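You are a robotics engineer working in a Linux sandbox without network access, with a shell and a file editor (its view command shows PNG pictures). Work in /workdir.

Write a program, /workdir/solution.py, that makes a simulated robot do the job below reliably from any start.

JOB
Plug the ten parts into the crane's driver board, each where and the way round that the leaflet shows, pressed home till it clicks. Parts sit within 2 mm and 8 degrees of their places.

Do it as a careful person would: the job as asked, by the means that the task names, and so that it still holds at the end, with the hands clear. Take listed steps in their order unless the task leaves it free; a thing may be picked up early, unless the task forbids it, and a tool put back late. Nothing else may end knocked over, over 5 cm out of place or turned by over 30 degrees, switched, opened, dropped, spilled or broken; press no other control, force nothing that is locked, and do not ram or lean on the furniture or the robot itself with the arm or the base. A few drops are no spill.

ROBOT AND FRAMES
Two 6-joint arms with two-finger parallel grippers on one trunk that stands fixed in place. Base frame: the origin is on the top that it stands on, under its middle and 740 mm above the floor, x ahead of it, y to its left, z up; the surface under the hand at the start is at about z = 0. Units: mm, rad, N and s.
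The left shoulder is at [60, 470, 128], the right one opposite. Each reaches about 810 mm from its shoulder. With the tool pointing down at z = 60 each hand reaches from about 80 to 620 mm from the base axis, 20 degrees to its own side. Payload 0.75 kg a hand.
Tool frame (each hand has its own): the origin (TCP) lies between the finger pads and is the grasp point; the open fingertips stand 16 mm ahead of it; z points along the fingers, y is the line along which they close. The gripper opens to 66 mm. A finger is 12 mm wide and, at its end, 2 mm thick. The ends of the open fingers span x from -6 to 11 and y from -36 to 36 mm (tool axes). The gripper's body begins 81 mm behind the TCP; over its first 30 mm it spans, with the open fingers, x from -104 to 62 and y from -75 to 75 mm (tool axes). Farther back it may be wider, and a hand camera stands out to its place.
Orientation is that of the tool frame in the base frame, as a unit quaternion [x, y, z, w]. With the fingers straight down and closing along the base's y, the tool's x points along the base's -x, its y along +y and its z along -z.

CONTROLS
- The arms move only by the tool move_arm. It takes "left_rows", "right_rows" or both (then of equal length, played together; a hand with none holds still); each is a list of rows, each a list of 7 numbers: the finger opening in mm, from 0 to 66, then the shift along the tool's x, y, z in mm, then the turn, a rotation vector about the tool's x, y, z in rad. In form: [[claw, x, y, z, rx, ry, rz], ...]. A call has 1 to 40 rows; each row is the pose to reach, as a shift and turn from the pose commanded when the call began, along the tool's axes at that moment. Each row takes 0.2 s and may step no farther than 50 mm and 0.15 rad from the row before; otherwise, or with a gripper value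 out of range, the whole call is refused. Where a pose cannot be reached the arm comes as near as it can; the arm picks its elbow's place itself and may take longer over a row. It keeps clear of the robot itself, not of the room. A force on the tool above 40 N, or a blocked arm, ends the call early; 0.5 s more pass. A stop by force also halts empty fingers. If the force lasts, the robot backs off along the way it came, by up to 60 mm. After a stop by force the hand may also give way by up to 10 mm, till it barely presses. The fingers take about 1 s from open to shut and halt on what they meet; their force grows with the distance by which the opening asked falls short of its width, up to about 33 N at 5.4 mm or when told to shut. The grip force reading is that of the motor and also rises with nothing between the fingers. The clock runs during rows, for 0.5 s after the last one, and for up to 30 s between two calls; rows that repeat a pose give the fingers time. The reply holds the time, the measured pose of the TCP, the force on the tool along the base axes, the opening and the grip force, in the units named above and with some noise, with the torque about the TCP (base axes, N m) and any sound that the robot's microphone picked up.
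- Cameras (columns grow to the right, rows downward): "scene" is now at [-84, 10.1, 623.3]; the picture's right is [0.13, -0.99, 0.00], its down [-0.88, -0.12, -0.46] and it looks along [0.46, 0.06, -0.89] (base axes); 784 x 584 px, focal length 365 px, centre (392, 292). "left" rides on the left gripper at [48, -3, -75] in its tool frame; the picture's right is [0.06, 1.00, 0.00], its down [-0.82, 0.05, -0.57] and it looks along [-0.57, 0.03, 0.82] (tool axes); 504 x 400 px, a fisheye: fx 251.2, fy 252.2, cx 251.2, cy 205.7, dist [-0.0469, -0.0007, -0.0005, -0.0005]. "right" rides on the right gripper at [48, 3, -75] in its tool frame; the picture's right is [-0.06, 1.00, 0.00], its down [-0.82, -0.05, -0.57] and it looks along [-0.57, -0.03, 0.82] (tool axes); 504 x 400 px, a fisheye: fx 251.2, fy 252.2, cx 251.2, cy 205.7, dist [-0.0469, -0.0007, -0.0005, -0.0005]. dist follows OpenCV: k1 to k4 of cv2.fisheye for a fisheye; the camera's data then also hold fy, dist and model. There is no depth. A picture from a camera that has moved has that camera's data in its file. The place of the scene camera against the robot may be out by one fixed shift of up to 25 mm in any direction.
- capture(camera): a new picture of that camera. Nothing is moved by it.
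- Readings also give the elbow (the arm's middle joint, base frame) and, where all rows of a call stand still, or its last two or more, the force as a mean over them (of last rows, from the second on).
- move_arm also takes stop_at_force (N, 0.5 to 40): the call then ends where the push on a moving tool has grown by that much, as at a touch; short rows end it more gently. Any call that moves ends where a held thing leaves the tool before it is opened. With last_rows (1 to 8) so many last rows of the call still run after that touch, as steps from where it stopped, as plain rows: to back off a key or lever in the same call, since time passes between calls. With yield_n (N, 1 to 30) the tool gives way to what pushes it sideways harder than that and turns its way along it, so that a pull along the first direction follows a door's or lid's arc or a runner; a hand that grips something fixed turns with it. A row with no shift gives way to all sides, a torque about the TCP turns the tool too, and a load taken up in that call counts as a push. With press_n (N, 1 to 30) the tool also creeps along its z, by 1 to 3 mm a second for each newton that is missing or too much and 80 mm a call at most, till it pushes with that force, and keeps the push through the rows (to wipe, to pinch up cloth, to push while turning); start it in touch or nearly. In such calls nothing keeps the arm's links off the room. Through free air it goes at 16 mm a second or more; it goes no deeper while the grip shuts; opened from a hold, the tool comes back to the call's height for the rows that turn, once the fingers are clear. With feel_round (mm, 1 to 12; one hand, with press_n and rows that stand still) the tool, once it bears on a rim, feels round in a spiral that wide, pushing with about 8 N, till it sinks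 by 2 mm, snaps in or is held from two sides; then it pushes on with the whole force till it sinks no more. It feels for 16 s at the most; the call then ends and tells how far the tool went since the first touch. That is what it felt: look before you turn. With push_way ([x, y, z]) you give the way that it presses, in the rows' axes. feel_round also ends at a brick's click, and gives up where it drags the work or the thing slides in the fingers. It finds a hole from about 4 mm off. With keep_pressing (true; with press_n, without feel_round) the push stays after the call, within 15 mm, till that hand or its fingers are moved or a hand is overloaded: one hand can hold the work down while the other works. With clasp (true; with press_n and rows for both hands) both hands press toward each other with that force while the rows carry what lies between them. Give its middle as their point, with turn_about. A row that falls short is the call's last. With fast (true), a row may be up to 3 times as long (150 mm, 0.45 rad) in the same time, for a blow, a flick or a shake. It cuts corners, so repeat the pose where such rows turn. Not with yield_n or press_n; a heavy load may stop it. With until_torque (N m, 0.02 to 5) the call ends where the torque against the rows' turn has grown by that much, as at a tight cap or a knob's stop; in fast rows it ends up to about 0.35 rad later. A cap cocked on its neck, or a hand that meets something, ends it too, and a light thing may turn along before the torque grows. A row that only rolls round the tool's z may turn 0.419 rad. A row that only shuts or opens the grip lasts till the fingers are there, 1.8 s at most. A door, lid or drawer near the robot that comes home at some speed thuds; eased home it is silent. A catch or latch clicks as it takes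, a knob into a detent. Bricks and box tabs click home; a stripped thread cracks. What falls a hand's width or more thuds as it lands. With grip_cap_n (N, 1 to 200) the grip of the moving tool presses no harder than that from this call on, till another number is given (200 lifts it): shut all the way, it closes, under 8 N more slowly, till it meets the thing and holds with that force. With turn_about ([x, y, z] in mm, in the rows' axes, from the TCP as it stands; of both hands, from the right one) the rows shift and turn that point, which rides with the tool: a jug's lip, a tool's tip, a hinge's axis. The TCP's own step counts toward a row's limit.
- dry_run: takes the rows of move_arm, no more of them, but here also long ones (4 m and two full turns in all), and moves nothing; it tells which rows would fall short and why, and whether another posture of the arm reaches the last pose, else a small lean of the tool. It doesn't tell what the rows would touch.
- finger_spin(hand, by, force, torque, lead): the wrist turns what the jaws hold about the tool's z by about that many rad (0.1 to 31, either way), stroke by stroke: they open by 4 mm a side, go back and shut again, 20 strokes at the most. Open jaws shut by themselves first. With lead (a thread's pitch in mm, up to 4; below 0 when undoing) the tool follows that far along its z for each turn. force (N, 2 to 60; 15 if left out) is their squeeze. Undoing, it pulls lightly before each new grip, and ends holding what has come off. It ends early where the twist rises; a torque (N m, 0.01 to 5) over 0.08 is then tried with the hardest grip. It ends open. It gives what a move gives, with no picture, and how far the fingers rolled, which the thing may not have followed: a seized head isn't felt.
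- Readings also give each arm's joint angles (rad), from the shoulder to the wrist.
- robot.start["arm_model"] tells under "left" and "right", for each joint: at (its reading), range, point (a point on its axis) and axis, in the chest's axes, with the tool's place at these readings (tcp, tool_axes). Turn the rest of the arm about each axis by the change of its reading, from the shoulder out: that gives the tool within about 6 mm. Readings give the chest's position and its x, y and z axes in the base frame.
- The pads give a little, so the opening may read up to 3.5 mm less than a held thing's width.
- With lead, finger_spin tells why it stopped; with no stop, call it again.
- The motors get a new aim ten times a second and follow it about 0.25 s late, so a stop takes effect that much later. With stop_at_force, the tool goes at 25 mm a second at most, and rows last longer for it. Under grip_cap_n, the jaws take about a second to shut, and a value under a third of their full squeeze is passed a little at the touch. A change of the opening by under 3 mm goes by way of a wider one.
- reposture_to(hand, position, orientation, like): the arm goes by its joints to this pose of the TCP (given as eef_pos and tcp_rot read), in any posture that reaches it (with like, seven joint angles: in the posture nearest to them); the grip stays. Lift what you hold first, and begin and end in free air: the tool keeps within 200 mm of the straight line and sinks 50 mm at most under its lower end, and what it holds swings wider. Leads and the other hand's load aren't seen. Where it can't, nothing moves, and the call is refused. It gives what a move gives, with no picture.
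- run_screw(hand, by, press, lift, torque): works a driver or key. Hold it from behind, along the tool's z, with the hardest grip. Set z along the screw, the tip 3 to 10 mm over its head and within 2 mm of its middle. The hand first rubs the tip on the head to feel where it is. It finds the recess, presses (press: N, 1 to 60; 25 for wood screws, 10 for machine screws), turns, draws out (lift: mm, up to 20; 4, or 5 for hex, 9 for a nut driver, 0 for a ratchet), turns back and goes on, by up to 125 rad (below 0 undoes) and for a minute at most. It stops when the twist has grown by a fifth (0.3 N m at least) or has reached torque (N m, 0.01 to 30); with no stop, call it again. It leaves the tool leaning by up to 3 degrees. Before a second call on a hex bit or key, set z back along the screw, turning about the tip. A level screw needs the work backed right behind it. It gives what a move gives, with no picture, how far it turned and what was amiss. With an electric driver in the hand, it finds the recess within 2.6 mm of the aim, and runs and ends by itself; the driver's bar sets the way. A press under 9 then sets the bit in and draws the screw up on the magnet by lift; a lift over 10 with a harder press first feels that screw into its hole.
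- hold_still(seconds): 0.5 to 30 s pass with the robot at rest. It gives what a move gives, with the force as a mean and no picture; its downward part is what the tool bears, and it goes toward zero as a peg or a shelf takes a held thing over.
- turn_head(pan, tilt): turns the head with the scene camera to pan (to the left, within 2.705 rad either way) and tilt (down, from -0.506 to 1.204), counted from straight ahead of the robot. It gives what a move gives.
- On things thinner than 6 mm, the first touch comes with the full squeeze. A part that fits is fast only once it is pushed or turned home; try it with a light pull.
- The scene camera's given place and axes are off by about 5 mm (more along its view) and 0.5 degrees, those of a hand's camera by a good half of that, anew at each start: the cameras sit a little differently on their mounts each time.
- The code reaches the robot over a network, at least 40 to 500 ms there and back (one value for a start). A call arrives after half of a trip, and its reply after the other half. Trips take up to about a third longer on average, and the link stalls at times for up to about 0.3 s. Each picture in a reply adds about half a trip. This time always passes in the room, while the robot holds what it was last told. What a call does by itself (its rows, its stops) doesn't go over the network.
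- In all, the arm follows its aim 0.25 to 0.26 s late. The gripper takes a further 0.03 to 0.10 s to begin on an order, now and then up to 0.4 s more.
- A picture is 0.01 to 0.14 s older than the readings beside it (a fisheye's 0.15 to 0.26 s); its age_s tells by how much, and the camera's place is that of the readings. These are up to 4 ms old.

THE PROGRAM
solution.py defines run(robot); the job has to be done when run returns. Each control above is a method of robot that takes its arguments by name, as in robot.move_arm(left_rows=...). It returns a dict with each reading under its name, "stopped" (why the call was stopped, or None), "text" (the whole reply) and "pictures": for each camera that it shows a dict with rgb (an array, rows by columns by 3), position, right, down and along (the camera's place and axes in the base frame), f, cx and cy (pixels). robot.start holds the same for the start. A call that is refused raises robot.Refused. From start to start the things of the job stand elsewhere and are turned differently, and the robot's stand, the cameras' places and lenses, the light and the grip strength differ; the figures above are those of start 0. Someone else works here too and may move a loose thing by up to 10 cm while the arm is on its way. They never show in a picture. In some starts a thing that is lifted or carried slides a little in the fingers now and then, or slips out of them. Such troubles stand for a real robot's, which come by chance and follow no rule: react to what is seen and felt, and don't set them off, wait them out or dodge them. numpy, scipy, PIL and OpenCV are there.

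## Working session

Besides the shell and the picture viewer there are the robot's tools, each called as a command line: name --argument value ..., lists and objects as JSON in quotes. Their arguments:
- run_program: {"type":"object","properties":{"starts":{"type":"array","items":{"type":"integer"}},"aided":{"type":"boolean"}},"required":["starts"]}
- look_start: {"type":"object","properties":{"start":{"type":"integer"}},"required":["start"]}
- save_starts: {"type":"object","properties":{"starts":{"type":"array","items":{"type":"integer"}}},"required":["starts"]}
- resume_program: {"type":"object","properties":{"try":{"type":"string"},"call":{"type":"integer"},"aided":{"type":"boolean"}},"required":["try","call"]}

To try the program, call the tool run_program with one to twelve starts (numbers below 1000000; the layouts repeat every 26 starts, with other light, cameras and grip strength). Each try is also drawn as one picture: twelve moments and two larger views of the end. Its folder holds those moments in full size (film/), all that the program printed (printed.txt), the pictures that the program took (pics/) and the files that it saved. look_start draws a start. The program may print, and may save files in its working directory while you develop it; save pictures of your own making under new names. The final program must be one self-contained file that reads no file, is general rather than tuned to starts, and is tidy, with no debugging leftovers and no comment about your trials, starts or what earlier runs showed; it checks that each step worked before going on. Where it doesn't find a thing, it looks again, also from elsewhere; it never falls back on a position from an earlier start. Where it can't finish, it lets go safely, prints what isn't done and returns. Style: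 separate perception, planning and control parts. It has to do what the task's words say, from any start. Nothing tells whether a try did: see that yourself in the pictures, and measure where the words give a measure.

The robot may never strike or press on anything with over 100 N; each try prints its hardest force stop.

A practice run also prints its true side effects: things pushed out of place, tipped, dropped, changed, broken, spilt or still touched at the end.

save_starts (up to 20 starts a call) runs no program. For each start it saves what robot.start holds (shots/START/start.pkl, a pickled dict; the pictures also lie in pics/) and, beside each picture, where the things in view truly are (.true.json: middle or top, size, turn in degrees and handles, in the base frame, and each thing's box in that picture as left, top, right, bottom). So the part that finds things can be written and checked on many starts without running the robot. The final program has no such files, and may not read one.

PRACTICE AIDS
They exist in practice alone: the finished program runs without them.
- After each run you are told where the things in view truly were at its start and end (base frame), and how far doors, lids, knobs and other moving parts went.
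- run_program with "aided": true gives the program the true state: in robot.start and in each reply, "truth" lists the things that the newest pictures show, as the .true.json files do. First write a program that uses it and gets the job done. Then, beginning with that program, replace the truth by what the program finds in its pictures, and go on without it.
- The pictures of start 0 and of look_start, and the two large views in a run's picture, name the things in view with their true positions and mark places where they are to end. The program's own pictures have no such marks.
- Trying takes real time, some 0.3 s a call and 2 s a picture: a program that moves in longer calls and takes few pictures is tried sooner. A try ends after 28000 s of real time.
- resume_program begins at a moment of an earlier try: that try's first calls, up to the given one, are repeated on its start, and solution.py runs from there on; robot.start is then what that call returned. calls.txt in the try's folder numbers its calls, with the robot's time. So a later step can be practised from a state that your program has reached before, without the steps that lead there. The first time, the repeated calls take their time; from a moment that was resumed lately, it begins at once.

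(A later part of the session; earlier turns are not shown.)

```bash
cd /workdir && sed -n 620,1130p solution.py
```

```text
        RELAY: (24, 11, 0.5, 700)}

    def __init__(self, picture, low=(-30, -560), high=(730, 560), height=8.0):
        xs, ys = (np.arange(a, b, self.CELL) for a, b in zip(low, high))
        self.picture = picture
        self.places = np.stack(np.broadcast_arrays(xs[:, None], ys[None], height), -1)
        pixels = picture.pixels(apply(invert(picture.pose), self.places))
        self.seen = picture.shows(pixels)
        self.rgb = sample(cv2.GaussianBlur(picture.rgb, (0, 0), 0.6), pixels)
        self.hue, self.saturation, value = cv2.split(cv2.cvtColor(self.rgb.astype(np.float32), cv2.COLOR_RGB2HSV))
        self.chroma = chroma(self.rgb)
        red, yellow = np.moveaxis(self.chroma, 2, 0)
        burnt = sample(picture.burnt.astype(np.float32), pixels) > 0.2
        wooden = self.seen & (np.abs(yellow - 0.38) < 0.22) & (red < 0.4) & ((red > 0.08) | burnt)
        self.light = value / (np.median(value[wooden]) if wooden.mean() > 0.05 else np.percentile(value, 75) + 1)
        self.wood = wooden & (self.light > 0.45)
        self.pale = self.seen & (np.abs(yellow - 0.04) < 0.12) & (np.abs(red - 0.15) < 0.25) & (self.light > 0.72)
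        self.pink = self.seen & (np.abs(yellow - 0.04) < 0.12) & (np.abs(red - 0.27) < 0.12) & (self.light > 0.55)
        self.bulky = opened(~self.wood & ~self.pink & ~(self.pale & burnt), 50 / self.CELL)
        around = cv2.medianBlur(self.rgb, 35)
        unlike_around = ramp(norm(self.chroma - chroma(around)), 0.04, 0.12)
        unlike_table = ramp(box_distance(self.chroma, np.array([0.2, 0.0]), np.array([0.28, 0.42])), 0.07, 0.14)
        shade = value / (around.max(2) + 1.0) - 0.22 * ramp(self.saturation, 0.24, 0.16)
        self.odd = np.maximum(unlike_around * unlike_table, ramp(shade, 0.65, 0.5))
        self.odd *= self.seen & ~grown(self.bulky, 3)

    def covered_by(self, block, margin=0.0):
        frame, low, high = block
        return box_distance(apply(invert(frame), self.places)[..., :2], low[:2], high[:2]) < margin

    def behind(self, blocks, margin):
        """The cells that those boxes hide from the camera."""
        hidden = np.zeros(self.seen.size, bool)
        for frame, low, high in blocks:
            hidden |= hidden_by(apply(invert(frame), self.places.reshape(-1, 3)),
                                (invert(frame) @ self.picture.pose)[:3, 3], [low - margin], [high + margin])
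        return hidden.reshape(self.seen.shape)

    def changed_since(self, earlier):
        """How much each cell has changed since an earlier picture of the same camera."""
        pixels = self.picture.pixels(apply(invert(self.picture.pose), self.places))
        before = sample(cv2.GaussianBlur(earlier.rgb, (0, 0), 0.6), pixels).astype(np.float32)
        before *= np.median((self.rgb[self.wood] + 1.0) / (before[self.wood] + 1), axis=0)
        return ramp(norm(self.rgb - before), 18, 40) * self.seen

    def _area(self, share, spread):
        """The square mm of a map's cells round each cell."""
        return cv2.GaussianBlur(share.astype(np.float32), (0, 0), spread / self.CELL) * 2 * np.pi * spread ** 2

    def _coloured(self, kind):
        hue, half, least, _ = self.HUES[kind]
        return (ramp(np.abs((self.hue - hue + 180) % 360 - 180), half + 3, half - 3)
                * ramp(self.saturation, least, least + 0.12))

    def likeness(self, kind, odd):
        """For each cell how much it looks like the middle of such a part, from 0 to about 1."""
        def compact(share, full):
            spread = 0.35 * np.sqrt(full) + 2
            return np.tanh(2.5 * (self._area(odd * share, spread) - self._area(odd * share, 2.5 * spread) / 4) / full)

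        def rivals(*kinds):
            return self._area(odd * sum(map(self._coloured, kinds)), 11) / 120

        dark = ramp(self.light, 0.6, 0.45) * ramp(self.saturation, 0.6, 0.45)
        if kind is KNOB:
            grey = ramp(self.saturation, 0.24, 0.15) * ramp(self.light, 0.35, 0.5) * ramp(self.light, 1.25, 1.0)
            return compact(grey, 400) - rivals(PROCESSOR, AMPLIFIER, DISPLAY) - self._area(self.light < 0.35, 14) / 300
        likeness = compact(self._coloured(kind), self.HUES[kind][3])
        if kind in (SHORT_PLUG, LONG_PLUG):
            size = cv2.dilate(self._area(odd * self._coloured(kind), 18), disc(15))
            likeness *= 1 - 0.5 * (ramp(size, 200, 500) if kind is SHORT_PLUG else ramp(size, 500, 200))
        elif kind is AMPLIFIER:  # from below it is dark
            likeness = np.maximum(likeness, 0.6 * compact(dark, 350)) - rivals(DISPLAY, PROCESSOR, LONG_PLUG)
            likeness -= np.maximum(rivals(RELAY) - 0.5, 0) / 2
        elif kind is FUSE:  # the display has a yellow tab
            likeness -= rivals(DISPLAY)
        return likeness

    def sightings(self, kind, odd, least=0.1):
        """Places where such a part may lie, with their likeness, the likeliest first."""
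        likeness = self.likeness(kind, odd)
        peaks = (likeness >= cv2.dilate(likeness, disc(24 / self.CELL))) & (likeness > least)
        return sorted(zip(self.places[peaks], likeness[peaks]), key=lambda sighting: -sighting[1])

    def _box_round(self, mask, height, inset=0.0):
        centre, size, angle = cv2.minAreaRect(self.places[mask][:, :2].astype(np.float32))
        half = np.maximum(np.divide(size, 2) - inset, 2)
        return pose(rot(Z * angle * DEG), (*centre, 0)), np.r_[-half, 0], np.r_[half, height]

    def small_things(self, odd):
        """Boxes round the small things that stand out."""
        return [self._box_round(patch, 26, 2) for patch in patches(opened(odd > 0.6, 3), 110 / self.CELL ** 2)]

    def heap(self):
        """Boxes for the blue cloth, which is highest in its middle."""
        blue = opened((np.abs(self.hue - 208) < 22) & (self.saturation > 0.25), 22 / self.CELL)
        cloth = next(patches(blue, 5000 / self.CELL ** 2), blue & False)
        inside = cv2.distanceTransform(cloth.astype(np.uint8), cv2.DIST_L2, 3) * self.CELL
        some = np.s_[::12, ::12]
        return cloth, [(pose(shift=(*place[:2], 0)), np.array([-12, -12, 0]), np.array([12, 12, min(1.6 * depth, 90)]))
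                       for place, depth in zip(self.places[some].reshape(-1, 3), inside[some].ravel()) if depth > 12]

    def mat(self):
        """The pose of the pink mat's top, or None."""
        for mask in (self.pink | self.pale, self.pink):
            for patch in patches(opened(mask, 16 / self.CELL), 2 * MAT_HALF.prod() / self.CELL ** 2):
                frame, _, half = self._box_round(patch, 0)
                if np.abs(half[:2] - MAT_HALF).max() < 16:
                    return frame @ pose(rot(Z * 90 * DEG * (half[1] > half[0])), Z * MAT_TOP)
        return None

    def leaflet(self, elsewhere):
        """The cells that the leaflet hides, and its two leaves; the front one leans back from its foot."""
        paper = grown(opened(self.pale & ~self.pink & ~elsewhere, 8 / self.CELL), 3)
        patch = next(patches(paper & (self.places[..., 0] > 380) & (self.places[..., 0] < 660)), paper)
        columns = np.flatnonzero(patch.any(0))
        foot = self.places[patch.argmax(0)[columns], columns, :2]
        if len(foot) < 100:
            return patch & False, []
        votes = []
        for yaw in np.arange(-15, 15.1, 0.5) * DEG:
            ahead, aside = (foot @ rot(Z * yaw)[:2, :2]).T
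            on_line = aside[np.abs(ahead - np.median(ahead)) < 3]
            votes.append((len(on_line), yaw, np.median(ahead), on_line.min(initial=0), on_line.max(initial=0)))
        _, yaw, ahead, right, left = max(votes)
        frame = pose(rot(Z * yaw)) @ pose(shift=(ahead + 4, 0, 0))
        ahead, aside, _ = np.moveaxis(apply(invert(frame), self.places), 2, 0)
        spread = 1 + np.maximum(ahead, 0) / 900
        hidden = (ahead > -8) & (aside > right * spread - 8) & (aside < left * spread + 8)
        return hidden, [(frame @ pose(rot(Y * LEAFLET_LEAN)), np.array([0, right, 0]), np.array([40, left, 330])),
                        (frame, np.array([160, right, 0]), np.array([200, left, 265]))]


# ---- The board -----------------------------------------------------------------------

class BoardFinder:
    """Measures the board's pose in a picture by its white print."""

    MARGIN = 30  # mm round the board in flattened views

    def __init__(self):
        width, height = (2 * BOARD_HALF * PRINT_SCALE + 1).astype(int)
        bits = np.unpackbits(np.frombuffer(zlib.decompress(base64.b64decode(PRINTED_WORDS)), np.uint8))
        ink = np.pad(bits[:width * height].reshape(height, width), self.MARGIN * PRINT_SCALE)
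        ink = ink.astype(np.float32)
        rows, columns = np.indices(ink.shape)
        for column, row in self._cell(np.array(PRINTED_DOTS)):
            ink += 0.8 * np.clip(PRINT_SCALE + 0.5 - np.hypot(columns - column, rows - row), 0, 1)
        self.ink = cv2.GaussianBlur(ink, (0, 0), 1.8)
        self.marks = ([(np.array(at, float), (7, 3.5)) for at in WORD_PATCHES]
                      + [(np.array(at), (2.5, 2.5)) for at in PRINTED_DOTS])

    def _cell(self, points):
        return (points * [1, -1] + BOARD_HALF + self.MARGIN) * PRINT_SCALE

    @staticmethod
    def _flatten(picture, grey, board_in_camera, centre, half, scale=PRINT_SCALE):
        """The bright strokes of a piece of the board, as seen from straight above."""
        xs, ys = (np.arange(-round(h * scale), round(h * scale) + 1) / scale for h in half)
        grid = np.stack(np.broadcast_arrays(centre[0] + xs[None], centre[1] - ys[:, None], 0), -1)
        flat = sample(grey, picture.pixels(apply(board_in_camera, grid)), cv2.INTER_CUBIC)
        return cv2.morphologyEx(flat, cv2.MORPH_TOPHAT, np.ones((int(5 * scale) | 1,) * 2, np.uint8))

    def _match(self, picture, grey, board_in_camera, marks, reach, least):
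        """Board points, their pixels and their match scores."""
        found = []
        for at, half in marks:
            size = tuple(2 * round(h * PRINT_SCALE) + 1 for h in half)
            template = cv2.getRectSubPix(self.ink, size, tuple(self._cell(at)))
            flat = self._flatten(picture, grey, board_in_camera, at, np.add(half, reach))
            scores = cv2.matchTemplate(flat, template, cv2.TM_CCOEFF_NORMED)
            _, best, _, (i, j) = cv2.minMaxLoc(scores)
            if best > least and flat.max() > 12 and 0 < min(i, j) and max(i, j) < len(scores) - 1:
                cell = np.array([i + peak_offset(*scores[j, i - 1:i + 2]),
                                 j + peak_offset(*scores[j - 1:j + 2, i])])
                seen = at + (cell - len(scores) // 2) * [1, -1] / PRINT_SCALE
                found.append([*at, 0, *picture.pixels(apply(board_in_camera, [*seen, 0])), best])
        found = np.reshape(found, (-1, 6))
        return found[:, :3], found[:, 3:5], found[:, 5]

    def search(self, picture, board_in_camera):
        """A rough pose near the guess, within the margin and some degrees, and its score."""
        grey = picture.rgb.min(2).astype(np.float32)
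        edge = self.MARGIN * PRINT_SCALE
        template = cv2.GaussianBlur(self.ink, (0, 0), 5)[edge:-edge:PRINT_SCALE, edge:-edge:PRINT_SCALE]
        best = (-1, board_in_camera)
        for turn, depth in itertools.product(np.arange(-9, 10, 3) * DEG, (0.94, 1, 1.06)):
            guess = pose(board_in_camera[:3, :3] @ rot(Z * turn), board_in_camera[:3, 3] * depth)
            flat = self._flatten(picture, grey, guess, (0, 0), BOARD_HALF + self.MARGIN, 1)
            scores = cv2.matchTemplate(cv2.GaussianBlur(flat, (0, 0), 1), template, cv2.TM_CCOEFF_NORMED)
            _, score, _, (i, j) = cv2.minMaxLoc(scores)
            if score > best[0]:
                best = (score, guess @ pose(shift=(i - self.MARGIN, self.MARGIN - j, 0)))
        return best[1], best[0]

    def measure(self, picture, guess, doubt=(5, 3 * DEG), blocks=(), reach=6):
        """The board's pose in the camera, with the points and pixels that bear it out, or None.

        `doubt` tells how far the camera may be from the guess, `blocks` are boxes (pose on the
        board, low corner, high corner) that may hide the print.
        """
        grey = picture.rgb.min(2).astype(np.float32)
        trust = np.repeat(0.15 / np.array(doubt), 3)
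        board_in_camera = guess
        corners = np.array([[[*(at + np.multiply(half, side)), 0] for side in
                             ((-1, -1), (-1, 1), (1, -1), (1, 1), (0, 0))] for at, half in self.marks])
        for radius, least in ((reach, 0.62), (1.5, 0.7), (1, 0.75)):
            clear = picture.shows(picture.pixels(apply(board_in_camera, corners)), 0)
            for frame, low, high in blocks:
                clear &= ~hidden_by(apply(invert(frame), corners.reshape(-1, 3)),
                                    invert(board_in_camera @ frame)[:3, 3], [low], [high]).reshape(-1, 5)
            marks = [mark for mark, free in zip(self.marks, clear.all(1))
                     if free and (radius < 3.5 or mark[1][0] > 3)]
            points, pixels, scores = self._match(picture, grey, board_in_camera, marks, radius, least)
            if len(points) < 3:
                return None
            for spread in np.geomspace(2 * radius, 0.25 * radius, 7):
                shown, motion = picture.motion(board_in_camera, points)
                miss = norm(pixels - shown)
                weight = np.repeat((scores - 0.5) * 2.5 / np.hypot(1, miss / spread), 2)
                camera = invert(board_in_camera)
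                lever = np.block([[EYE, np.cross(EYE, camera[:3, 3]).T], [0 * EYE, EYE]])
                back = lever @ difference(board_in_camera, guess)
                step = np.linalg.lstsq(np.r_[motion.reshape(-1, 6) * weight[:, None], lever * trust[:, None]],
                                       np.r_[(pixels - shown).ravel() * weight, back * trust], rcond=None)[0]
                board_in_camera = board_in_camera @ nudge(step)
        good = miss < 0.5
        if good.sum() < max(4, 0.6 * len(good)):
            return None
        return board_in_camera, points[good], pixels[good]


def rough_board(picture):
    """The board's pose from the largest green patch, up to a half turn, or None."""
    red, green, blue = cv2.GaussianBlur(picture.rgb, (0, 0), 1).astype(float).transpose(2, 0, 1)
    mask = ((green > 1.35 * red + 5) & (green > 1.05 * blue)).astype(np.uint8)
    mask = cv2.morphologyEx(mask, cv2.MORPH_CLOSE, np.ones((3, 3), np.uint8))
    outlines = cv2.findContours(mask, cv2.RETR_EXTERNAL, cv2.CHAIN_APPROX_NONE)[0]
    for outline in sorted(outlines, key=cv2.contourArea, reverse=True)[:3]:
        points = picture.on_level(outline[:, 0], BOARD_TOP)[:, :2].astype(np.float32)
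        centre, size, angle = cv2.minAreaRect(points)
        if np.allclose(sorted(size, reverse=True), 2 * BOARD_HALF, atol=22):
            return pose(rot(Z * (angle + 90 * (size[1] > size[0])) * DEG), [*centre, BOARD_TOP])
    return None


# ---- Calibration -----------------------------------------------------------------------

class Calibration:
    """The true poses of a hand and its camera, from readings that are a little off.

    The errors are the six joint zeros, the seat of the arm, the mount of the camera, and where
    on the table the board was taken to lie. They are fitted to views of the board.
    """

    PIXEL_NOISE, JOINT_NOISE = 0.4, 0.001

    def __init__(self, kinematics, read_mount):
        self.kinematics, self.read_mount = kinematics, read_mount
        self.reset(np.eye(4), False)

    def reset(self, board, board_is_known):
        seat, lie = ((8, 8, 2.5, 0.008, 0.008, 0.01), (0.01, 0.01, 1e-5)) if board_is_known else (
            (5, 5, 2.5, 0.008, 0.008, 0.006), (15, 15, 0.03))
        self.doubt = np.r_[[0.008] * 3, [0.04] * 3, seat, 4, 4, 7, [0.018] * 3, lie]
        self.first_board, self.views = board, []
        self._take(np.zeros(len(self.doubt)))

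    def _take(self, errors):
        """Adopts errors, given as multiples of their doubts."""
        self.errors = errors
        self.zeros, seat, mount, lie = np.split(errors * self.doubt, [6, 12, 18])
        shoulder = pose(shift=self.kinematics.shoulder)
        self.seat = shoulder @ nudge(seat) @ invert(shoulder)
        self.mount = self.read_mount @ nudge(mount)
        self.board = self.first_board @ pose(rot(Z * lie[2]), (*lie[:2], 0))

    def tool(self, q):
        return self.seat @ self.kinematics.forward(q + self.zeros)

    def joints(self, tool):
        return self.kinematics.inverse(invert(self.seat) @ tool) - self.zeros

    def lever(self, q):
        """How far the fingers' ends sink for each rad that the shoulder turns."""
        reach = apply(self.tool(q), FINGER_TIP) - self.kinematics.shoulder
        return max(reach @ [np.cos(q[0]), np.sin(q[0]), 0], 100)

    def joints_of(self, picture):
        return self.kinematics.inverse(picture.read_pose @ invert(self.read_mount))

    def _rates(self, function):
        """A function of the errors, and how it changes with them."""
        errors, changed = self.errors, []
        for step in np.eye(len(errors)):
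            self._take(errors + 1e-3 * step)
            changed.append(function())
        self._take(errors)
        value = function()
        return value, np.moveaxis(changed - value, 0, -1) * 1e3

    def _shown(self, q, picture, points):
        return picture.pixels(apply(invert(self.tool(q) @ self.mount) @ self.board, points)).ravel()

    def _misses(self):
        return np.concatenate([weights @ (self._shown(*view) - pixels) for *view, pixels, weights in self.views])

    def misfit(self):
        """How badly the views agree with each other, as a multiple of their noise."""
        return self._misses().std()

    def add_view(self, picture, points, pixels):
        """Fits the errors anew with a view of these board points."""
        q = self.joints_of(picture)
        jitter = [self._shown(q + step, picture, points) for step in self.JOINT_NOISE * np.eye(6)]
        jitter -= self._shown(q, picture, points)
        noise = jitter.T @ jitter + self.PIXEL_NOISE ** 2 * np.eye(pixels.size)
        self.views.append((q, picture, points, pixels.ravel(), np.linalg.inv(np.linalg.cholesky(noise))))
        for _ in range(3):
            miss, rates = self._rates(self._misses)
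            self._take(self.errors - np.linalg.lstsq(
                np.r_[rates, np.eye(len(self.errors))], np.r_[miss, self.errors], rcond=None)[0])

    def most_telling(self, postures, count):
        """The indices of those postures whose views together tell most about the errors."""
        def seen():
            return [invert(self.tool(q) @ self.mount) @ self.board for q in postures]
        before = seen()
        rates = self._rates(lambda: np.array([difference(a, b) for a, b in zip(before, seen())]))[1]
        blur = np.array([norm(frame[:3, 3]) / 200 for frame in before]) ** 2
        rates /= blur[:, None, None] * np.repeat([0.3, 0.003], 3)[:, None]
        gains, known, chosen = rates.transpose(0, 2, 1) @ rates, np.eye(len(self.errors)), []
        for _ in range(min(count, len(postures))):
            chosen.append(np.argmax(np.linalg.slogdet(known + gains)[1]))
            known, gains[chosen[-1]] = known + gains[chosen[-1]], 0
        return chosen


def finger_mask(picture, mount, opening):
    """Where the own fingers are in a picture from the hand."""
    mask = np.zeros(picture.rgb.shape[:2], np.uint8)
    for finger in picture.pixels(apply(invert(mount), finger_sections(opening, np.linspace(15.8, -81, 14)))):
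        for near, far in zip(finger, finger[1:]):
            cv2.fillConvexPoly(mask, cv2.convexHull(np.rint(np.r_[near, far]).astype(np.int32)), 1)
    return cv2.dilate(mask, np.ones((3, 3), np.uint8))


# ---- A part from close by --------------------------------------------------------------

FAINT, CLEAR = 0.21, 0.29  # levels of evidence()
MISTAKEN_FOR = {SHORT_PLUG: (LONG_PLUG,), LONG_PLUG: (SHORT_PLUG,), AMPLIFIER: (DISPLAY, PROCESSOR),
                FUSE: (DISPLAY,), KNOB: (AMPLIFIER,)}
TINT_BINS = 48
TINT_GRID = np.stack(np.meshgrid(*[np.linspace(-1, 1, 2 * TINT_BINS + 1)] * 2), -1)


def tint_density(tints, own):
    """How likely tints are on a surface of its own tint, which gloss may pale."""
    strength = norm(np.array(own))
    if strength < 0.1:
        return np.exp(-0.5 * (norm(tints - own) / 0.07) ** 2) * 12
    along = tints @ unit(np.array(own))
    across = tints @ unit(np.array([-own[1], own[0]]))
    paling = np.interp(along / strength, (0.1, 0.3, 0.6, 0.8, 1.25, 1.5), (0, 0.15, 0.5, 1, 1, 0))
    return np.exp(-0.5 * (across / 0.08) ** 2) * paling * 8


def edge_profiles(image, pixels, normals, reach):
    """Offsets along the normals, in half pixels, and the image's values there."""
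    offsets = np.arange(-2 * reach - 4, 2 * reach + 5) / 2
    lines = pixels[:, None] + offsets[:, None] * normals[:, None]
    aside = normals[:, None, ::-1] * [0.7, -0.7]
    return offsets, (sample(image, lines + aside) + sample(image, lines - aside)) / 2


def strongest_steps(offsets, steps, merit):
    """For each profile the offset, size and merit of the best local maximum of its steps."""
    peaks = (steps[:, 1:-1] >= steps[:, :-2]) & (steps[:, 1:-1] > steps[:, 2:])
    merit = merit[:, 1:-1] * peaks
    rows, best = np.arange(len(steps)), merit.argmax(1)
    fine = peak_offset(*(steps[rows, best + k] for k in range(3)))
    return offsets[best + 1] + fine / 2, steps[rows, best + 1], merit[rows, best]


class PartView:
    """The piece of a picture round one part, and how each pixel suits the part's looks.

    Poses are given in any frame in which `camera` is the camera's pose.
    """

    FINE = 3  # drawing cells per pixel

    def __init__(self, picture, camera, kind, near, slack=10):
        self.picture, self.kind, self.to_camera = picture, kind, invert(camera)
        middle = apply(self.to_camera, near)
        self.scale = picture.focal[0] / norm(middle)
        half = self.scale * (kind.shape.radius + slack) + 6
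        size = np.array(picture.rgb.shape[1::-1])
        self.origin = np.clip(picture.pixels(middle) - half, 0, size - 16).astype(int)
        end = np.clip(picture.pixels(middle) + half, self.origin + 16, size).astype(int)
        window = np.s_[self.origin[1]:end[1], self.origin[0]:end[0]]
        self.rgb = picture.rgb[window].astype(np.float32)
        self.open = picture.hidden[window] == 0
        self.suits = self._suits() * self.open
        self.grain = self._grain() * self.open if kind is KNOB else None
        self.body = (self.suits[BODY] + self.open) / 2
        self.layers = np.dstack([cv2.GaussianBlur(self.rgb, (0, 0), 0.5), self.body]).astype(np.float32)

    def _suits(self):
        soft = cv2.GaussianBlur(self.rgb, (0, 0), 0.7)
        tints, light = tint(soft), soft.max(2)
        rim = np.ones(light.shape, bool)
        inset = min(light.shape) // 7
        rim[inset:-inset, inset:-inset] = False
        twin = rim & (tint_density(tints, self.kind.tint) > 3.5)
        if self.kind is not KNOB and twin.sum() < 0.2 * rim.sum():
            rim &= ~grown(twin, 3)
        cells = np.rint((tints + 1) * TINT_BINS).astype(int)
        around = np.zeros(TINT_GRID.shape[:2], np.float32)
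        np.add.at(around, (cells[rim][:, 1], cells[rim][:, 0]), TINT_BINS ** 2 / rim.sum())
        around = 0.9 * cv2.GaussianBlur(around, (0, 0), 1.2) + 0.1 * cv2.GaussianBlur(around, (0, 0), 3)
        around = around[cells[..., 1], cells[..., 0]] + 0.15
        body, tab, grey = (1 - around / (around + tint_density(tints, own))
                           for own in (self.kind.tint, FUSE.tint, KNOB.tint))
        level = np.percentile(light[rim], 70)
        ripple = np.abs(light - cv2.medianBlur(light.astype(np.uint8), 7)) / (light + 30)
        busy = ramp(cv2.GaussianBlur(ripple, (0, 0), 1.5), 0.012, 0.05)
        if self.kind is KNOB:  # its bare metal mirrors the grey room above and, dimly, the floor
            dim = ramp(light / (cv2.morphologyEx(light, cv2.MORPH_CLOSE, disc(26 * self.scale)) + 1), 0.88, 0.7)
            grey = np.maximum(grey, dim * ramp(norm(tints - KNOB.tint), 0.14, 0.07))
            body, metal = np.maximum(grey, 0.55 * dim), 1.1 * np.maximum(grey, dim) - 0.45
            dark = ramp(light / (cv2.morphologyEx(light, cv2.MORPH_CLOSE, disc(9 * self.scale)) + 1), 0.9, 0.6)
            dark = 2.5 * dark - 0.8
        else:
            metal = 0.7 * np.maximum(grey, busy * (1 - body)) - 0.25
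            dark = np.maximum(ramp(light / level, 0.55, 0.25), 0.7 * grey) * (1 - body)
        return np.array([0 * body, 2 * body - 1, metal, 1.1 * dark - 0.5, metal,
                         1.3 * busy - 0.5, 2 * tab - 1], np.float32)

    def _grain(self):
        """How clearly fine stripes run at each pixel, as a complex number of twice their normal's angle."""
        light = cv2.GaussianBlur(self.rgb.mean(2), (0, 0), 0.6)
        down, right = np.gradient((light - cv2.medianBlur(np.rint(light).astype(np.uint8), 7)) / (light + 30))
        doubled = (right + 1j * down) ** 2
        doubled /= np.abs(doubled) + 0.013 ** 2
        return cv2.GaussianBlur(doubled.real, (0, 0), 1) + 1j * cv2.GaussianBlur(doubled.imag, (0, 0), 1)

    def _suits_at(self, part):
        """How each pixel suits each look, with any ribs running as they do in that pose."""
        if self.grain is None:
            return self.suits
        foot, head = self.picture.pixels(apply(self.to_camera @ part, [0 * Z, 10 * Z]))
        suits = self.suits.copy()
        suits[RIBS] -= 3 * np.real(self.grain * np.exp(-2j * heading(head - foot)))
        return suits

    def draw(self, part):
        """The look of each pixel if the part has that pose."""
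        in_camera = self.to_camera @ part
        pieces = self.kind.shape.far_to_near(invert(in_camera)[:3, 3])
        corners = self.picture.pixels(apply(in_camera, np.concatenate([p.corners for p in pieces])))
        corners = np.rint(((corners - self.origin) * self.FINE + self.FINE // 2) * 8).astype(np.int32)
        looks = np.zeros(np.multiply(self.open.shape, self.FINE), np.uint8)
        for piece in pieces:
            own, corners = corners[:len(piece.corners)], corners[len(piece.corners):]
            cv2.fillConvexPoly(looks, cv2.convexHull(own), piece.look, shift=3)
        return looks[self.FINE // 2::self.FINE, self.FINE // 2::self.FINE]

    def cover(self, part):
        """How well the looks of that pose suit the picture, in square mm."""
        return np.take_along_axis(self._suits_at(part), self.draw(part)[None], 0).sum() / self.scale ** 2

    def area(self, part):
        return (1 + np.sum((self.draw(part) != AIR) & self.open)) / self.scale ** 2

    def moved(self, part, pixels=(0, 0), rise=0.0):
        """The part so much higher, where it shows so many pixels aside."""
        camera, middle = invert(self.to_camera), self.kind.middle(part)
        ray = camera[:3, :3] @ self.picture.rays(self.picture.pixels(apply(self.to_camera, middle)) + pixels)
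        return shifted(part, camera[:3, 3] + ray * (middle[2] + rise - camera[2, 3]) / ray[2] - middle)

    def slide(self, part):
        """The part moved sideways, at its height, to where it suits best; and its cover there."""
        looks, suits = self.draw(part), self._suits_at(part)
        x, y, width, height = cv2.boundingRect(np.ascontiguousarray(looks))
        if width == 0:
            return part, -np.inf
        looks = looks[y:y + height, x:x + width]
        cover = sum(cv2.matchTemplate(suits[look], (looks == look).astype(np.float32), cv2.TM_CCORR)
                    for look in np.unique(looks) if look != AIR)
        _, best, _, at = cv2.minMaxLoc(cover)
        return self.moved(part, np.subtract(at, (x, y))), best / self.scale ** 2

    def edges(self, part, reach):
        """Seeks the part's edges in the picture.

        Returns how far each was found from its place (pixels), how that changes with a nudge of
        the part, a weight, and the clarity of the edge.
        """
        shape, in_camera = self.kind.shape, self.to_camera @ part
        index, front = shape.visible_edges(invert(in_camera)[:3, 3])
        pixels, motion = self.picture.motion(in_camera, shape.points[index])
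        along = np.einsum("nij,nj->ni", motion[..., :3], shape.along[index])
        normals = unit(along[:, ::-1] * [1, -1])
        rates = np.einsum("ni,nij->nj", normals, motion)
        widths = np.where(front, np.abs(np.einsum("nj,nfj->nf", rates[:, :3], shape.extents[index])), 99).min(1)
        local = pixels - self.origin
        sides = sample(np.ascontiguousarray(self.draw(part)), local[:, None] + [[-1.3], [1.3]] * normals[:, None],
                       cv2.INTER_NEAREST)
        crease = front.all(1)
        weight = np.where(crease, 0.7 * (widths > 3), np.where((widths > 0.7) & (widths < 3.5), 0.5, 1))
```

```bash
cd /workdir && sed -n 1130,1600p solution.py
```

```text
        weight = np.where(crease, 0.7 * (widths > 3), np.where((widths > 0.7) & (widths < 3.5), 0.5, 1))
        weight *= np.where(np.isin(sides, (BODY, RIBS)).any(1), 1, 0.6 * ~crease) * (sides != PINS).all(1).clip(0.4)
        weight *= np.minimum(norm(along) / self.scale + 0.2, 1) * self.picture.shows(pixels)

        offsets, values = edge_profiles(self.layers, local, normals, reach)
        colour, body = values[..., :3], values[..., 3]
        steps = norm(colour[:, 4:-2] - colour[:, 2:-4])
        relative = steps / (colour[:, 3:-3].max(2) + 40)
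        wanted = (sides == BODY) + 0.5 * (sides == RIBS)
        fitting = (1 - np.abs(body[:, :-6] - wanted[:, :1])) * (1 - np.abs(body[:, 6:] - wanted[:, 1:]))
        nearness = np.exp(-0.5 * (offsets[3:-3] / reach) ** 2)
        clarity = relative / (relative + 0.06) * (0.25 + 0.75 * np.sqrt(fitting.clip(0)))
        miss, _, merit = strongest_steps(offsets[3:-3], steps, clarity * nearness)
        return miss, rates, weight, merit

    def edge_match(self, part):
        """How well each bit of the part's edges shows where that pose has it, and its weight."""
        miss, _, weight, clarity = self.edges(part, 1.5)
        return clarity * np.exp(-(miss / 0.9) ** 2), weight + 1e-9

    def score(self, part):
        """How well the pose explains the picture, by area and by edges, in square mm."""
        match, weight = self.edge_match(part)
        return self.cover(part) + 3 * weight @ (match - 0.2)

    def own_colour(self):
        """The square mm that have the colour of the part's body."""
        return np.sum(self.suits[BODY] > 0.5) / self.scale ** 2


def fit_part(views, part, pull, reaches=(5, 3, 2, 1.5)):
    """Refines a part's pose on its edges. `pull(pose)` gives residuals of what else is known."""
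    for reach in reaches:
        miss, rates, weight, clarity = map(np.concatenate, zip(*(v.edges(part, reach) for v in views)))
        known = pull(part)
        known_rates = np.array([pull(part @ nudge(1e-4 * axis)) - known for axis in np.eye(6)]).T * 1e4
        damping = np.diag([0.3] * 3 + [6.0] * 3)
        step = np.zeros(6)
        for spread in (reach, reach / 2, reach / 3, reach / 4):
            trust = weight * clarity / np.hypot(1, (miss - rates @ step) / spread)
            step = np.linalg.lstsq(np.r_[rates * trust[:, None], known_rates, damping],
                                   np.r_[miss * trust, -known, np.zeros(6)], rcond=None)[0]
        part = part @ nudge(step)
    return part


def resting(kind, guess, up, level):
    """The pull toward lying as high as the guess, and with that axis as there to within that angle."""
    return lambda part: np.r_[(part - guess)[:3, :3] @ up / level,
                              kind.middle(part - guess)[2] / (1.5 + 20 * level)]


def staying(kind, part, shifts, turns, axes=EYE):
    """The pull toward a pose, to within those shifts along and turns about the axes."""
    return lambda moved: np.r_[kind.middle(moved - part) @ axes / shifts,
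                               rotvec(moved[:3, :3] @ part[:3, :3].T) @ axes / turns]


def mean_score(views, part):
    return np.mean([view.score(part) for view in views])


def certainty(views, part):
    """The score as a share of the part's area in the pictures."""
    return mean_score(views, part) / np.mean([view.area(part) for view in views])


def evidence(views, part):
    """How clearly the part shows in that pose, going mainly by its edges."""
    edges = np.mean([match @ weight / weight.sum() for match, weight in (view.edge_match(part) for view in views)])
    return edges + 0.1 * certainty(views, part)


def locate_part(views, near, floors):
    """The poses that a part resting or leaning on one of those floors may have, with their scores, best first."""
    def likeliest(ups, count):
        rough = [(*views[0].slide(kind.lying(up, yaw, np.r_[near[:2], floors[0]])), up) for up in ups
                 for yaw in np.arange(0, 360 / (kind.turns if abs(up[2]) == 1 else 1), 15) * DEG]
        rough = [(views[0].moved(part, rise=floor - floors[0]), up) for floor in floors
                 for part, _, up in sorted(rough, key=lambda guess: -guess[1])[:50]]
        chosen = []
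        for part, up in sorted(rough, key=lambda guess: -sum(view.cover(guess[0]) for view in views)):
            if len(chosen) < count * len(floors) and all(
                    kind.apart(part, other) > 25 * DEG or abs(kind.bottom(part) - kind.bottom(other)) > 4
                    for other, _ in chosen):
                chosen.append((part, up))
        return chosen

    def leaning(start, guess, up):
        part = fit_part(views, start, resting(kind, guess, up, 13 * DEG), (5, 4, 3, 2, 1.5))
        return 0.94 * mean_score(views, part), part

    kind, found = views[0].kind, []
    for guess, up in likeliest(kind.ups, 5):
        level = fit_part(views, guess, resting(kind, guess, up, 0.7 * DEG), (5, 3, 2))
        found += [(mean_score(views, level), level), leaning(level, guess, up)]
    found += [leaning(guess, guess, up) for guess, up in likeliest(kind.slants(), 3)]
    found += [leaning(guess, guess, guess[2, :3]) for guess in kind.flipped(max(found, key=FIRST)[1])]
    return sorted(found, key=FIRST, reverse=True)


def identify_part(pictures, kind, near, floors):
    """A loose part's pose and views, and by what share that beats the best other reading.

    The other readings are the same part lying otherwise, and other kinds of part in its place.
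    """
    def views_as(sort):
        return [PartView(picture, picture.pose, sort, near, 12) for picture in pictures]

    views = views_as(kind)
    (best, part), *others = locate_part(views, near, floors)
    rivals = [score for score, other in others if kind.apart(part, other) > 35 * DEG]
    for sort in MISTAKEN_FOR.get(kind, ()):
        rival_views = views_as(sort)
        if min(view.own_colour() for view in rival_views) > 40:
            rivals += [score for score, other in locate_part(rival_views, near, floors)
                       if box_distance(apply(invert(other), kind.middle(part)), sort.shape.low, sort.shape.high) < 3]
    return part, views, (best - max(rivals, default=0)) / max(best, 1)


def relocate_part(picture, kind, part):
    """The pose of a part that should still lie as it did; None if it does not."""
    view = PartView(picture, picture.pose, kind, kind.middle(part), 8)
    pull = staying(kind, part, (3, 3, 0.4), np.array([0.5, 0.5, 3]) * DEG)
    found = max((fit_part([view], start, pull) for start in (part, view.slide(part)[0])), key=view.score)
    return found if evidence([view], found) > FAINT else None


def neighbours_of(views, part):
    """Boxes round the other small things near a part: what stands out in all its pictures."""
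    kind, odd, own = views[0].kind, 1, True
    middle = kind.middle(part)
    for picture in (view.picture for view in views):
        table = TableView(picture, middle[:2] - 80, middle[:2] + 79, kind.bottom(part) + 5)
        outline = picture.on_level(picture.pixels(apply(invert(picture.pose) @ part, kind.shape.corners)),
                                   table.places[0, 0, 2])
        cells = np.rint((outline - table.places[0, 0])[:, 1::-1] / table.CELL).astype(np.int32)
        behind = grown(cv2.fillConvexPoly(np.zeros(table.odd.shape, np.uint8), cv2.convexHull(cells), 1), 5)
        odd, own = np.minimum(odd, np.where(behind | ~table.seen, 1, table.odd)), own & (behind | ~table.seen)
    return table.small_things(odd * ~own)


def squared(kind, part):
    """The pose in the hand that a part takes as the fingers shut on it."""
    closing = max(np.r_[part[:3, :3].T, -part[:3, :3].T], key=lambda axis: axis[1])
    part = turned(part, swing(closing, Y), apply(part, Z * kind.waist))
    return shifted(part, -apply(part, kind.shape.centre * Z) * Y)


def locate_held(picture, mount, kind, expected, carried):
    """The pose in the hand of a gripped part; None if it clearly sits another way round.

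    A part that has been carried may have sunk in the fingers.
    """
    def reading(start, shifts, turn, handicap=0.0):
        pull = staying(kind, start, shifts, np.array([0.7, turn, 1]) * DEG, swing(Z, down))
        part = fit_part([view], start, pull)
        return certainty([view], part) - handicap, part

    view = PartView(picture, mount, kind, kind.middle(expected), 9)
    down = unit(-(mount @ invert(picture.pose))[:3, 2] * (1, 0, 1))
    readings = [reading(expected, (0.5, 0.5, 0.3), 1) if carried else reading(expected, (1.5, 1, 0.6), 2)]
    readings += [reading(shifted(expected, down * drop), (0.15, 0.5, 3), 1, 0.025) for drop in (2, 5, 8) if carried]
    sure, held = max(readings, key=FIRST)
    others = [view.slide(turned(held, rot(Y * turn * DEG), kind.middle(held))) for turn in range(45, 316, 15)]
    otherwise, other = max((reading(shifted(part, kind.middle(held - part) * Y), (3, 1, 2), 6)
                            for part, _ in sorted(others, key=lambda guess: -guess[1])[:4]), key=FIRST)
    if otherwise > max(sure + 0.2, 0.5) and evidence([view], other) > max(CLEAR, evidence([view], held) + 0.05):
        return None
    return held if evidence([view], held) > FAINT else expected


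def judge_seat(picture, kind, seat):
    """Whether a part looks as if it sits home in its seat, and whether it looks turned about."""
    def reading(way_round):
        pull = staying(kind, way_round, (0.5, 0.5, 3), np.array([3, 3, 2]) * DEG)
        return max((fit_part([view], shifted(way_round, Z * lift), pull) for lift in (0, 3, 6)), key=view.score)

    view = PartView(picture, picture.pose, kind, kind.middle(seat), 8)
    part = reading(seat)
    sure = certainty([view], part)
    turned_about = kind.turns == 1 and certainty([view], reading(seat @ HALF_TURN)) > max(sure + 0.1, 0.3)
    in_place = abs((part - seat)[2, 3]) < 3 and turn_angle(part, seat) < 7 * DEG
    return in_place and evidence([view], part) > FAINT, turned_about


# ---- What is known of the bench --------------------------------------------------------

class Bench:
    """The places of the board and of everything round it, kept up to date from pictures."""

    def __init__(self):
        self.board, self.mat, self.seated = None, None, []
        self.leaflet, self.heap, self.loose = [], [], []
        self.view, self.odd, self.open = None, None, None
        self.bare = None  # a picture with nothing loose on the board
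        self.landmarks = []

    def add_landmark(self, seen, true):
        """Notes where a point of the last survey truly lies, to correct the scene camera."""
        picture = self.view.picture
        ray = unit(seen - picture.pose[:3, 3])
        across = EYE - np.outer(ray, ray)
        self.landmarks.append((across, across @ (true - picture.read_pose[:3, 3])))

    def _camera_shift(self):
        rows, values = zip((0.2 * EYE, 0 * Z), *self.landmarks)
        return np.linalg.lstsq(np.concatenate(rows), np.concatenate(values), rcond=None)[0]

    def survey(self, picture):
        """Takes in a picture from the scene camera, with both arms at rest."""
        picture.pose = shifted(picture.read_pose, self._camera_shift())
        self.view = view = TableView(picture)
        if self.board is None:
            return
        mat = view.mat()
        self.mat = self.mat if mat is None else mat
        behind, leaflet = view.leaflet(view.pink if self.mat is None else view.covered_by(self.mat_block(), 4))
        cloth, self.heap = view.heap()
        self.leaflet = leaflet or self.leaflet
        self.open = self.within_reach(view) & ~behind & ~grown(cloth, 5)
        self.bare = self.bare or picture
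        on_board = view.behind([(self.board, *PLATE)], 10) & ~view.behind(self.in_base(self.seated_blocks()), 5)
        self.odd = np.maximum(view.odd * self.open, view.changed_since(self.bare) * on_board)
        self.loose = view.small_things(view.odd * self.open)

    def sightings(self, kind):
        """Where the last survey suggests such a part, the likeliest place first."""
        eye, places = self.view.picture.pose[:3, 3], []
        for place, _ in self.view.sightings(kind, self.odd):
            higher = place + (eye - place) * BOARD_TOP / (eye - place)[2]
            places.append(higher if self.is_on_board(higher) else place)
        return places

    def within_reach(self, view):
        """The cells of a view, off the board, where a loose part may be sought."""
        x, y, _ = np.moveaxis(view.places, 2, 0)
        off_robot = (np.hypot(x, y) > 62) & (np.hypot(x - 60, np.abs(y) - 470) > 150)
        return ((x > 20) & (x < 690) & (np.abs(y) < 450) & off_robot
                & ~view.covered_by((self.board, *PLATE), 4) & ~view.behind(self.leaflet, 2))

    def is_on_board(self, place, half=PLATE[1][:2]):
        return np.all(np.abs(apply(invert(self.board), place)[:2]) < half)

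    def mat_block(self):
        return self.mat, np.r_[-MAT_HALF, -3 * MAT_TOP], np.r_[MAT_HALF, 0]

    def off_mat(self, places):
        """How far places are outside the mat."""
        if self.mat is None:
            return np.zeros(np.shape(places)[:-1])
        return box_distance(apply(invert(self.mat), places)[..., :2], -MAT_HALF, MAT_HALF)

    def floors(self, place):
        """The heights that the floor has under and round a place, from the lowest."""
        heights = set()
        for point in place + rots(Z, np.arange(8) * 45 * DEG) @ (18 * X):
            if self.is_on_board(point, BOARD_HALF):
                heights |= {BOARD_TOP, BOARD_TOP + 7}
            elif self.is_on_board(point):
                heights |= {BOARD_TOP + PLATE[1][2]}
            else:
                heights |= {0, MAT_TOP} if self.mat is None else {MAT_TOP * (self.off_mat(point) < 0)}
        return sorted(heights)

    def in_base(self, blocks_on_board):
        return [(self.board @ frame, low, high) for frame, low, high in blocks_on_board]

    def seated_blocks(self):
        return [socket.kind.block(socket.seat()) for socket in self.seated]

    def board_blocks(self):
        """What stands on the board, in the board's frame."""
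        return [socket.block() for socket in SOCKETS] + self.seated_blocks()

    def fixed_blocks(self):
        slabs = [(np.eye(4), *PLATE), (np.eye(4), np.r_[-BOARD_HALF, PLATE[1][2]], np.r_[BOARD_HALF, 0])]
        return self.in_base(slabs + self.board_blocks()) + self.leaflet + ROBOT_BLOCKS

    def loose_blocks(self):
        return self.loose + self.heap + ([] if self.mat is None else [self.mat_block()])

    def revise(self, place, neighbours):
        """Replaces the small things round a place by those seen from close by."""
        self.loose = [block for block in self.loose if norm((block[0][:3, 3] - place)[:2]) > 60] + neighbours

    def free_spots(self, count=14):
        """Level, plain and roomy points of the floor between the arms, each with its room."""
        view = self.view
        plain = cv2.medianBlur(((view.wood | view.pink | view.pale) & self.open).astype(np.uint8), 5) > 0
        plain |= np.abs(self.off_mat(view.places)) < 8
        plain &= self.open & ~opened(self.odd > 0.6, 3)
        room = cv2.distanceTransform(plain.astype(np.uint8), cv2.DIST_L2, 3) * view.CELL
        off = self.off_mat(view.places)
        if self.mat is not None:
            room = np.minimum(room, np.abs(off) + 12)
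        x, y, _ = np.moveaxis(view.places, 2, 0)
        merit = np.where(room > 32, np.minimum(room, 60) - np.hypot(x - 270, 1.5 * (y - 20)) / 10, -np.inf)
        merit -= np.maximum(190 - np.hypot(x, y), 0) / 3
        spots = []
        while len(spots) < count and merit.max() > -np.inf:
            at = np.unravel_index(merit.argmax(), merit.shape)
            on_mat = off[at] < 0 if self.mat is not None else not view.wood[at]
            spots.append((np.array([x[at], y[at], MAT_TOP * on_mat]), room[at]))
            merit[np.hypot(x - x[at], y - y[at]) < 55] = -np.inf
        return spots


# ======================================================================================
# Planning
# ======================================================================================

class Room:
    """The table and the boxes (pose, low corner, high corner) that a hand has to keep off."""

    def __init__(self, blocks):
        frames, lows, highs = map(np.array, zip(*blocks))
        self.axes, self.halves = frames[:, :3, :3], (highs - lows) / 2
        self.middles = frames[:, :3, 3] + np.einsum("nij,nj->ni", self.axes, (lows + highs) / 2)

    def _distances(self, points, which):
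        local = (points[None] - self.middles[which, None]) @ self.axes[which]
        return box_distance(local, -self.halves[which, None], self.halves[which, None])

    def gaps(self, points, horizon=45.0):
        """How far each point is from anything, up to the horizon."""
        middle = points.mean(0)
        near = self._distances(middle[None], np.s_[:])[:, 0] < norm(points - middle).max() + horizon
        near &= self.middles[:, 2] + np.sum(np.abs(self.axes[:, 2]) * self.halves, 1) > points[:, 2].min() - horizon
        return np.minimum(self._distances(points, near).min(0, initial=horizon), points[:, 2])

    def clearance(self, tool, hand):
        """By how much the hand has more room than it needs. `hand` comes from hand_points()."""
        points, needs = apply(tool, hand[0]), hand[1]
        return min(np.min(self.gaps(points[some]) - needs[some]) for some in (needs < 3, needs >= 3))

    def arm_clearance(self, model, q, hand):
        """The same for hand and forearm in a posture. `model` is the arm's calibration."""
        elbow, wrist, _ = model.kinematics.links(q)
        return min(self.clearance(model.tool(q), hand), self.gaps(np.linspace(elbow, wrist, 7), 70).min() - 45)


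def facing(yaw, pitch=0.0, roll=0.0):
    """The hand's orientation: down, leant forward by pitch and sideways by roll, turned by yaw."""
    return rot(Z * yaw) @ rot(-Y * pitch) @ rot(X * roll) @ TOOL_DOWN


# ---- Paths -----------------------------------------------------------------------------

def raised(model, q, hand, height):
    """The posture with the shoulder drawn back till all of the hand is that high."""
    for _ in range(3):
        rise = height - apply(model.tool(q), hand[0])[:, 2].min()
        q = q - np.eye(6)[1] * max(rise, 0) / model.lever(q)
    return q


def plan_paths(room, model, hand, start, goal, hub):
    """Ways to the goal, as lists of postures: straight, over the top, by the hub. The clear ones come first."""
    def shortfall(path):
        postures = np.concatenate([np.linspace(a, b, 2 + int(np.max(np.abs(b - a) * (16, 16, 14, 6, 6, 4))))
                                   for a, b in zip([start] + path, path)])
        places = np.array([model.tool(q)[:3, 3] for q in postures])
        room_left = np.array([room.arm_clearance(model, q, hand) for q in postures])
        wanted = np.minimum(*(room_left[end] - 2 + 0.25 * norm((places - places[end])[:, :2]) for end in (0, -1)))
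        return np.max(np.minimum(wanted, 16) - room_left)

    low, high = ([raised(model, q, hand, height) for q in (start, goal)] for height in (75, 125))
    tight = []
    for between in ([], low, high, [low[0], hub, low[1]],
                    [high[0], np.r_[hub[:3], start[3:]], hub, np.r_[hub[:3], goal[3:]], high[1]]):
        lacking = shortfall(between + [goal])
        if lacking <= 0:
            yield between + [goal]
        else:
            tight.append((lacking, between + [goal]))
    yield from (path for _, path in sorted(tight, key=FIRST))


# ---- Places to look from ---------------------------------------------------------------

def viewing(turn, mount, target, distance, ahead=-0.1):
    """The tool's pose from which its camera sees the target, well clear of the fingers."""
    return pose(turn, target - turn @ (mount[:3, 3] + distance * unit(np.array([ahead, 0, 1]))))


def plan_calibration(room, model, start, count):
    """Postures to see the board from, varied enough to tell the arm's errors apart."""
    random, postures, board = np.random.default_rng(0), [], model.board[:3, 3]
    least, most = (-np.pi, -0.6, -0.7, 170, -0.45), (np.pi, 1, 0.7, 310, -0.15)
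    for yaw, pitch, roll, distance, ahead in random.uniform(least, most, (6000, 5)):
        tool = viewing(facing(yaw, pitch, roll), model.mount, board, distance, ahead)
        q = model.joints(tool)
        if (model.kinematics.leeway(q) > 0 and 0.6 < unit((tool @ model.mount)[:3, 3] - board)[2] < 0.95
                and apply(tool, OPEN_HAND[0])[:, 2].min() > 75 and room.arm_clearance(model, q, OPEN_HAND) > 22):
            postures.append(q)
        if len(postures) == 100:
            break
    left, tour = [postures[index] for index in model.most_telling(postures, count)], [start]
    while left:
        tour.append(left.pop(np.argmin([np.abs(q - tour[-1]).max() for q in left])))
    return tour[1:]


def plan_views(room, model, target, distance, eyes):
    """Postures to see the target from at a slant, well apart from earlier eyes; the best first."""
    outward, options = heading(target - model.kinematics.shoulder), []
    for aside, pitch, farther in itertools.product(np.arange(-3, 3.1, 0.3), (25, 12, 38, 50, -15), (1, 1.3)):
        tool = viewing(facing(outward + aside, pitch * DEG), model.mount, target, distance * farther)
        ray = unit((tool @ model.mount)[:3, 3] - target)
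        apart = min([np.arccos(min(ray @ unit(eye - target), 1)) for eye in eyes], default=1)
        cost = 0.4 * abs(abs(aside) - 0.6) + abs(pitch - 25) / 40 + 2 * farther + 6 * max(0.55 - apart, 0)
        options.append((cost, tool))
    for _, tool in sorted(options, key=FIRST):
        q = model.joints(tool)
        if model.kinematics.leeway(q) > 0.02 and room.arm_clearance(model, q, OPEN_HAND) > 12:
            yield q


# ---- Grasps, and the way of a part to its socket ---------------------------------------

@dataclass
class Grasp:
    tool: np.ndarray  # in the part's frame
    width: float
    cost: float

    @property
    def opening(self):
        return self.width + 14


def gripping(closing, along, tip):
    """The tool's pose with the fingers closing and pointing those ways, and their ends at that point."""
    return pose(np.c_[np.cross(closing, along), closing, along], tip) @ pose(shift=-FINGER_TIP)


def grasps_of(kind):
    """Grips across either level axis of the part, from all round that axis.

    The flat fuse can also be taken end to end, to get it away from what it lies against.
    """
    grasps, pitches = [], np.add.outer((-90, 0, 90, 180), (-40, -27, -14, 0, 14, 27, 40)).ravel() * DEG
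    for across, sign, pitch in itertools.product((0, 1), (1, -1), pitches):
        side = EYE[1 - across]
        along = -Z * np.cos(pitch) + side * np.sin(pitch)
        beyond = 3 * abs(np.sin(pitch)) + FINGER_HALF * abs(np.cos(pitch)) - kind.girth[1 - across] / 2
        back = max(beyond + (0.4 if kind is FUSE else 2), 0) * np.sign(np.sin(pitch).round(6))
        tool = gripping(sign * EYE[across], along, Z * kind.waist + 3 * along - back * side)
        grasps.append(Grasp(tool, kind.girth[across], 0.15 * (kind.girth[across] > 1.5 * kind.girth[1 - across])))
    for closing, down, lean in itertools.product((Z, -Z), (Y, -Y), (-14, 0, 14)) if kind is FUSE else ():
        tip = kind.shape.centre + down * (kind.girth[1] / 2 - 0.4 - FINGER_HALF * abs(np.sin(lean * DEG)))
        grasps.append(Grasp(gripping(closing, rot(Z * lean * DEG) @ down, tip), kind.shape.high[2], 0.4))
    return grasps


def lean_cost(tools):
    """What speaks against gripping or letting go with the hand leant like this."""
    lean, roll = np.arccos(np.clip(-tools[..., 2, 2], -1, 1)), np.abs(tools[..., 2, 1])
    return np.where((lean < 52 * DEG) & (roll < 0.6), 0.5 * (lean / (45 * DEG)) ** 2 + 3 * roll ** 2, np.inf)


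@dataclass
class Move:
    """One carry: by which arm, how gripped, and to where."""
    side: str
    grasp: Grasp
    goal: np.ndarray
    final: bool
```

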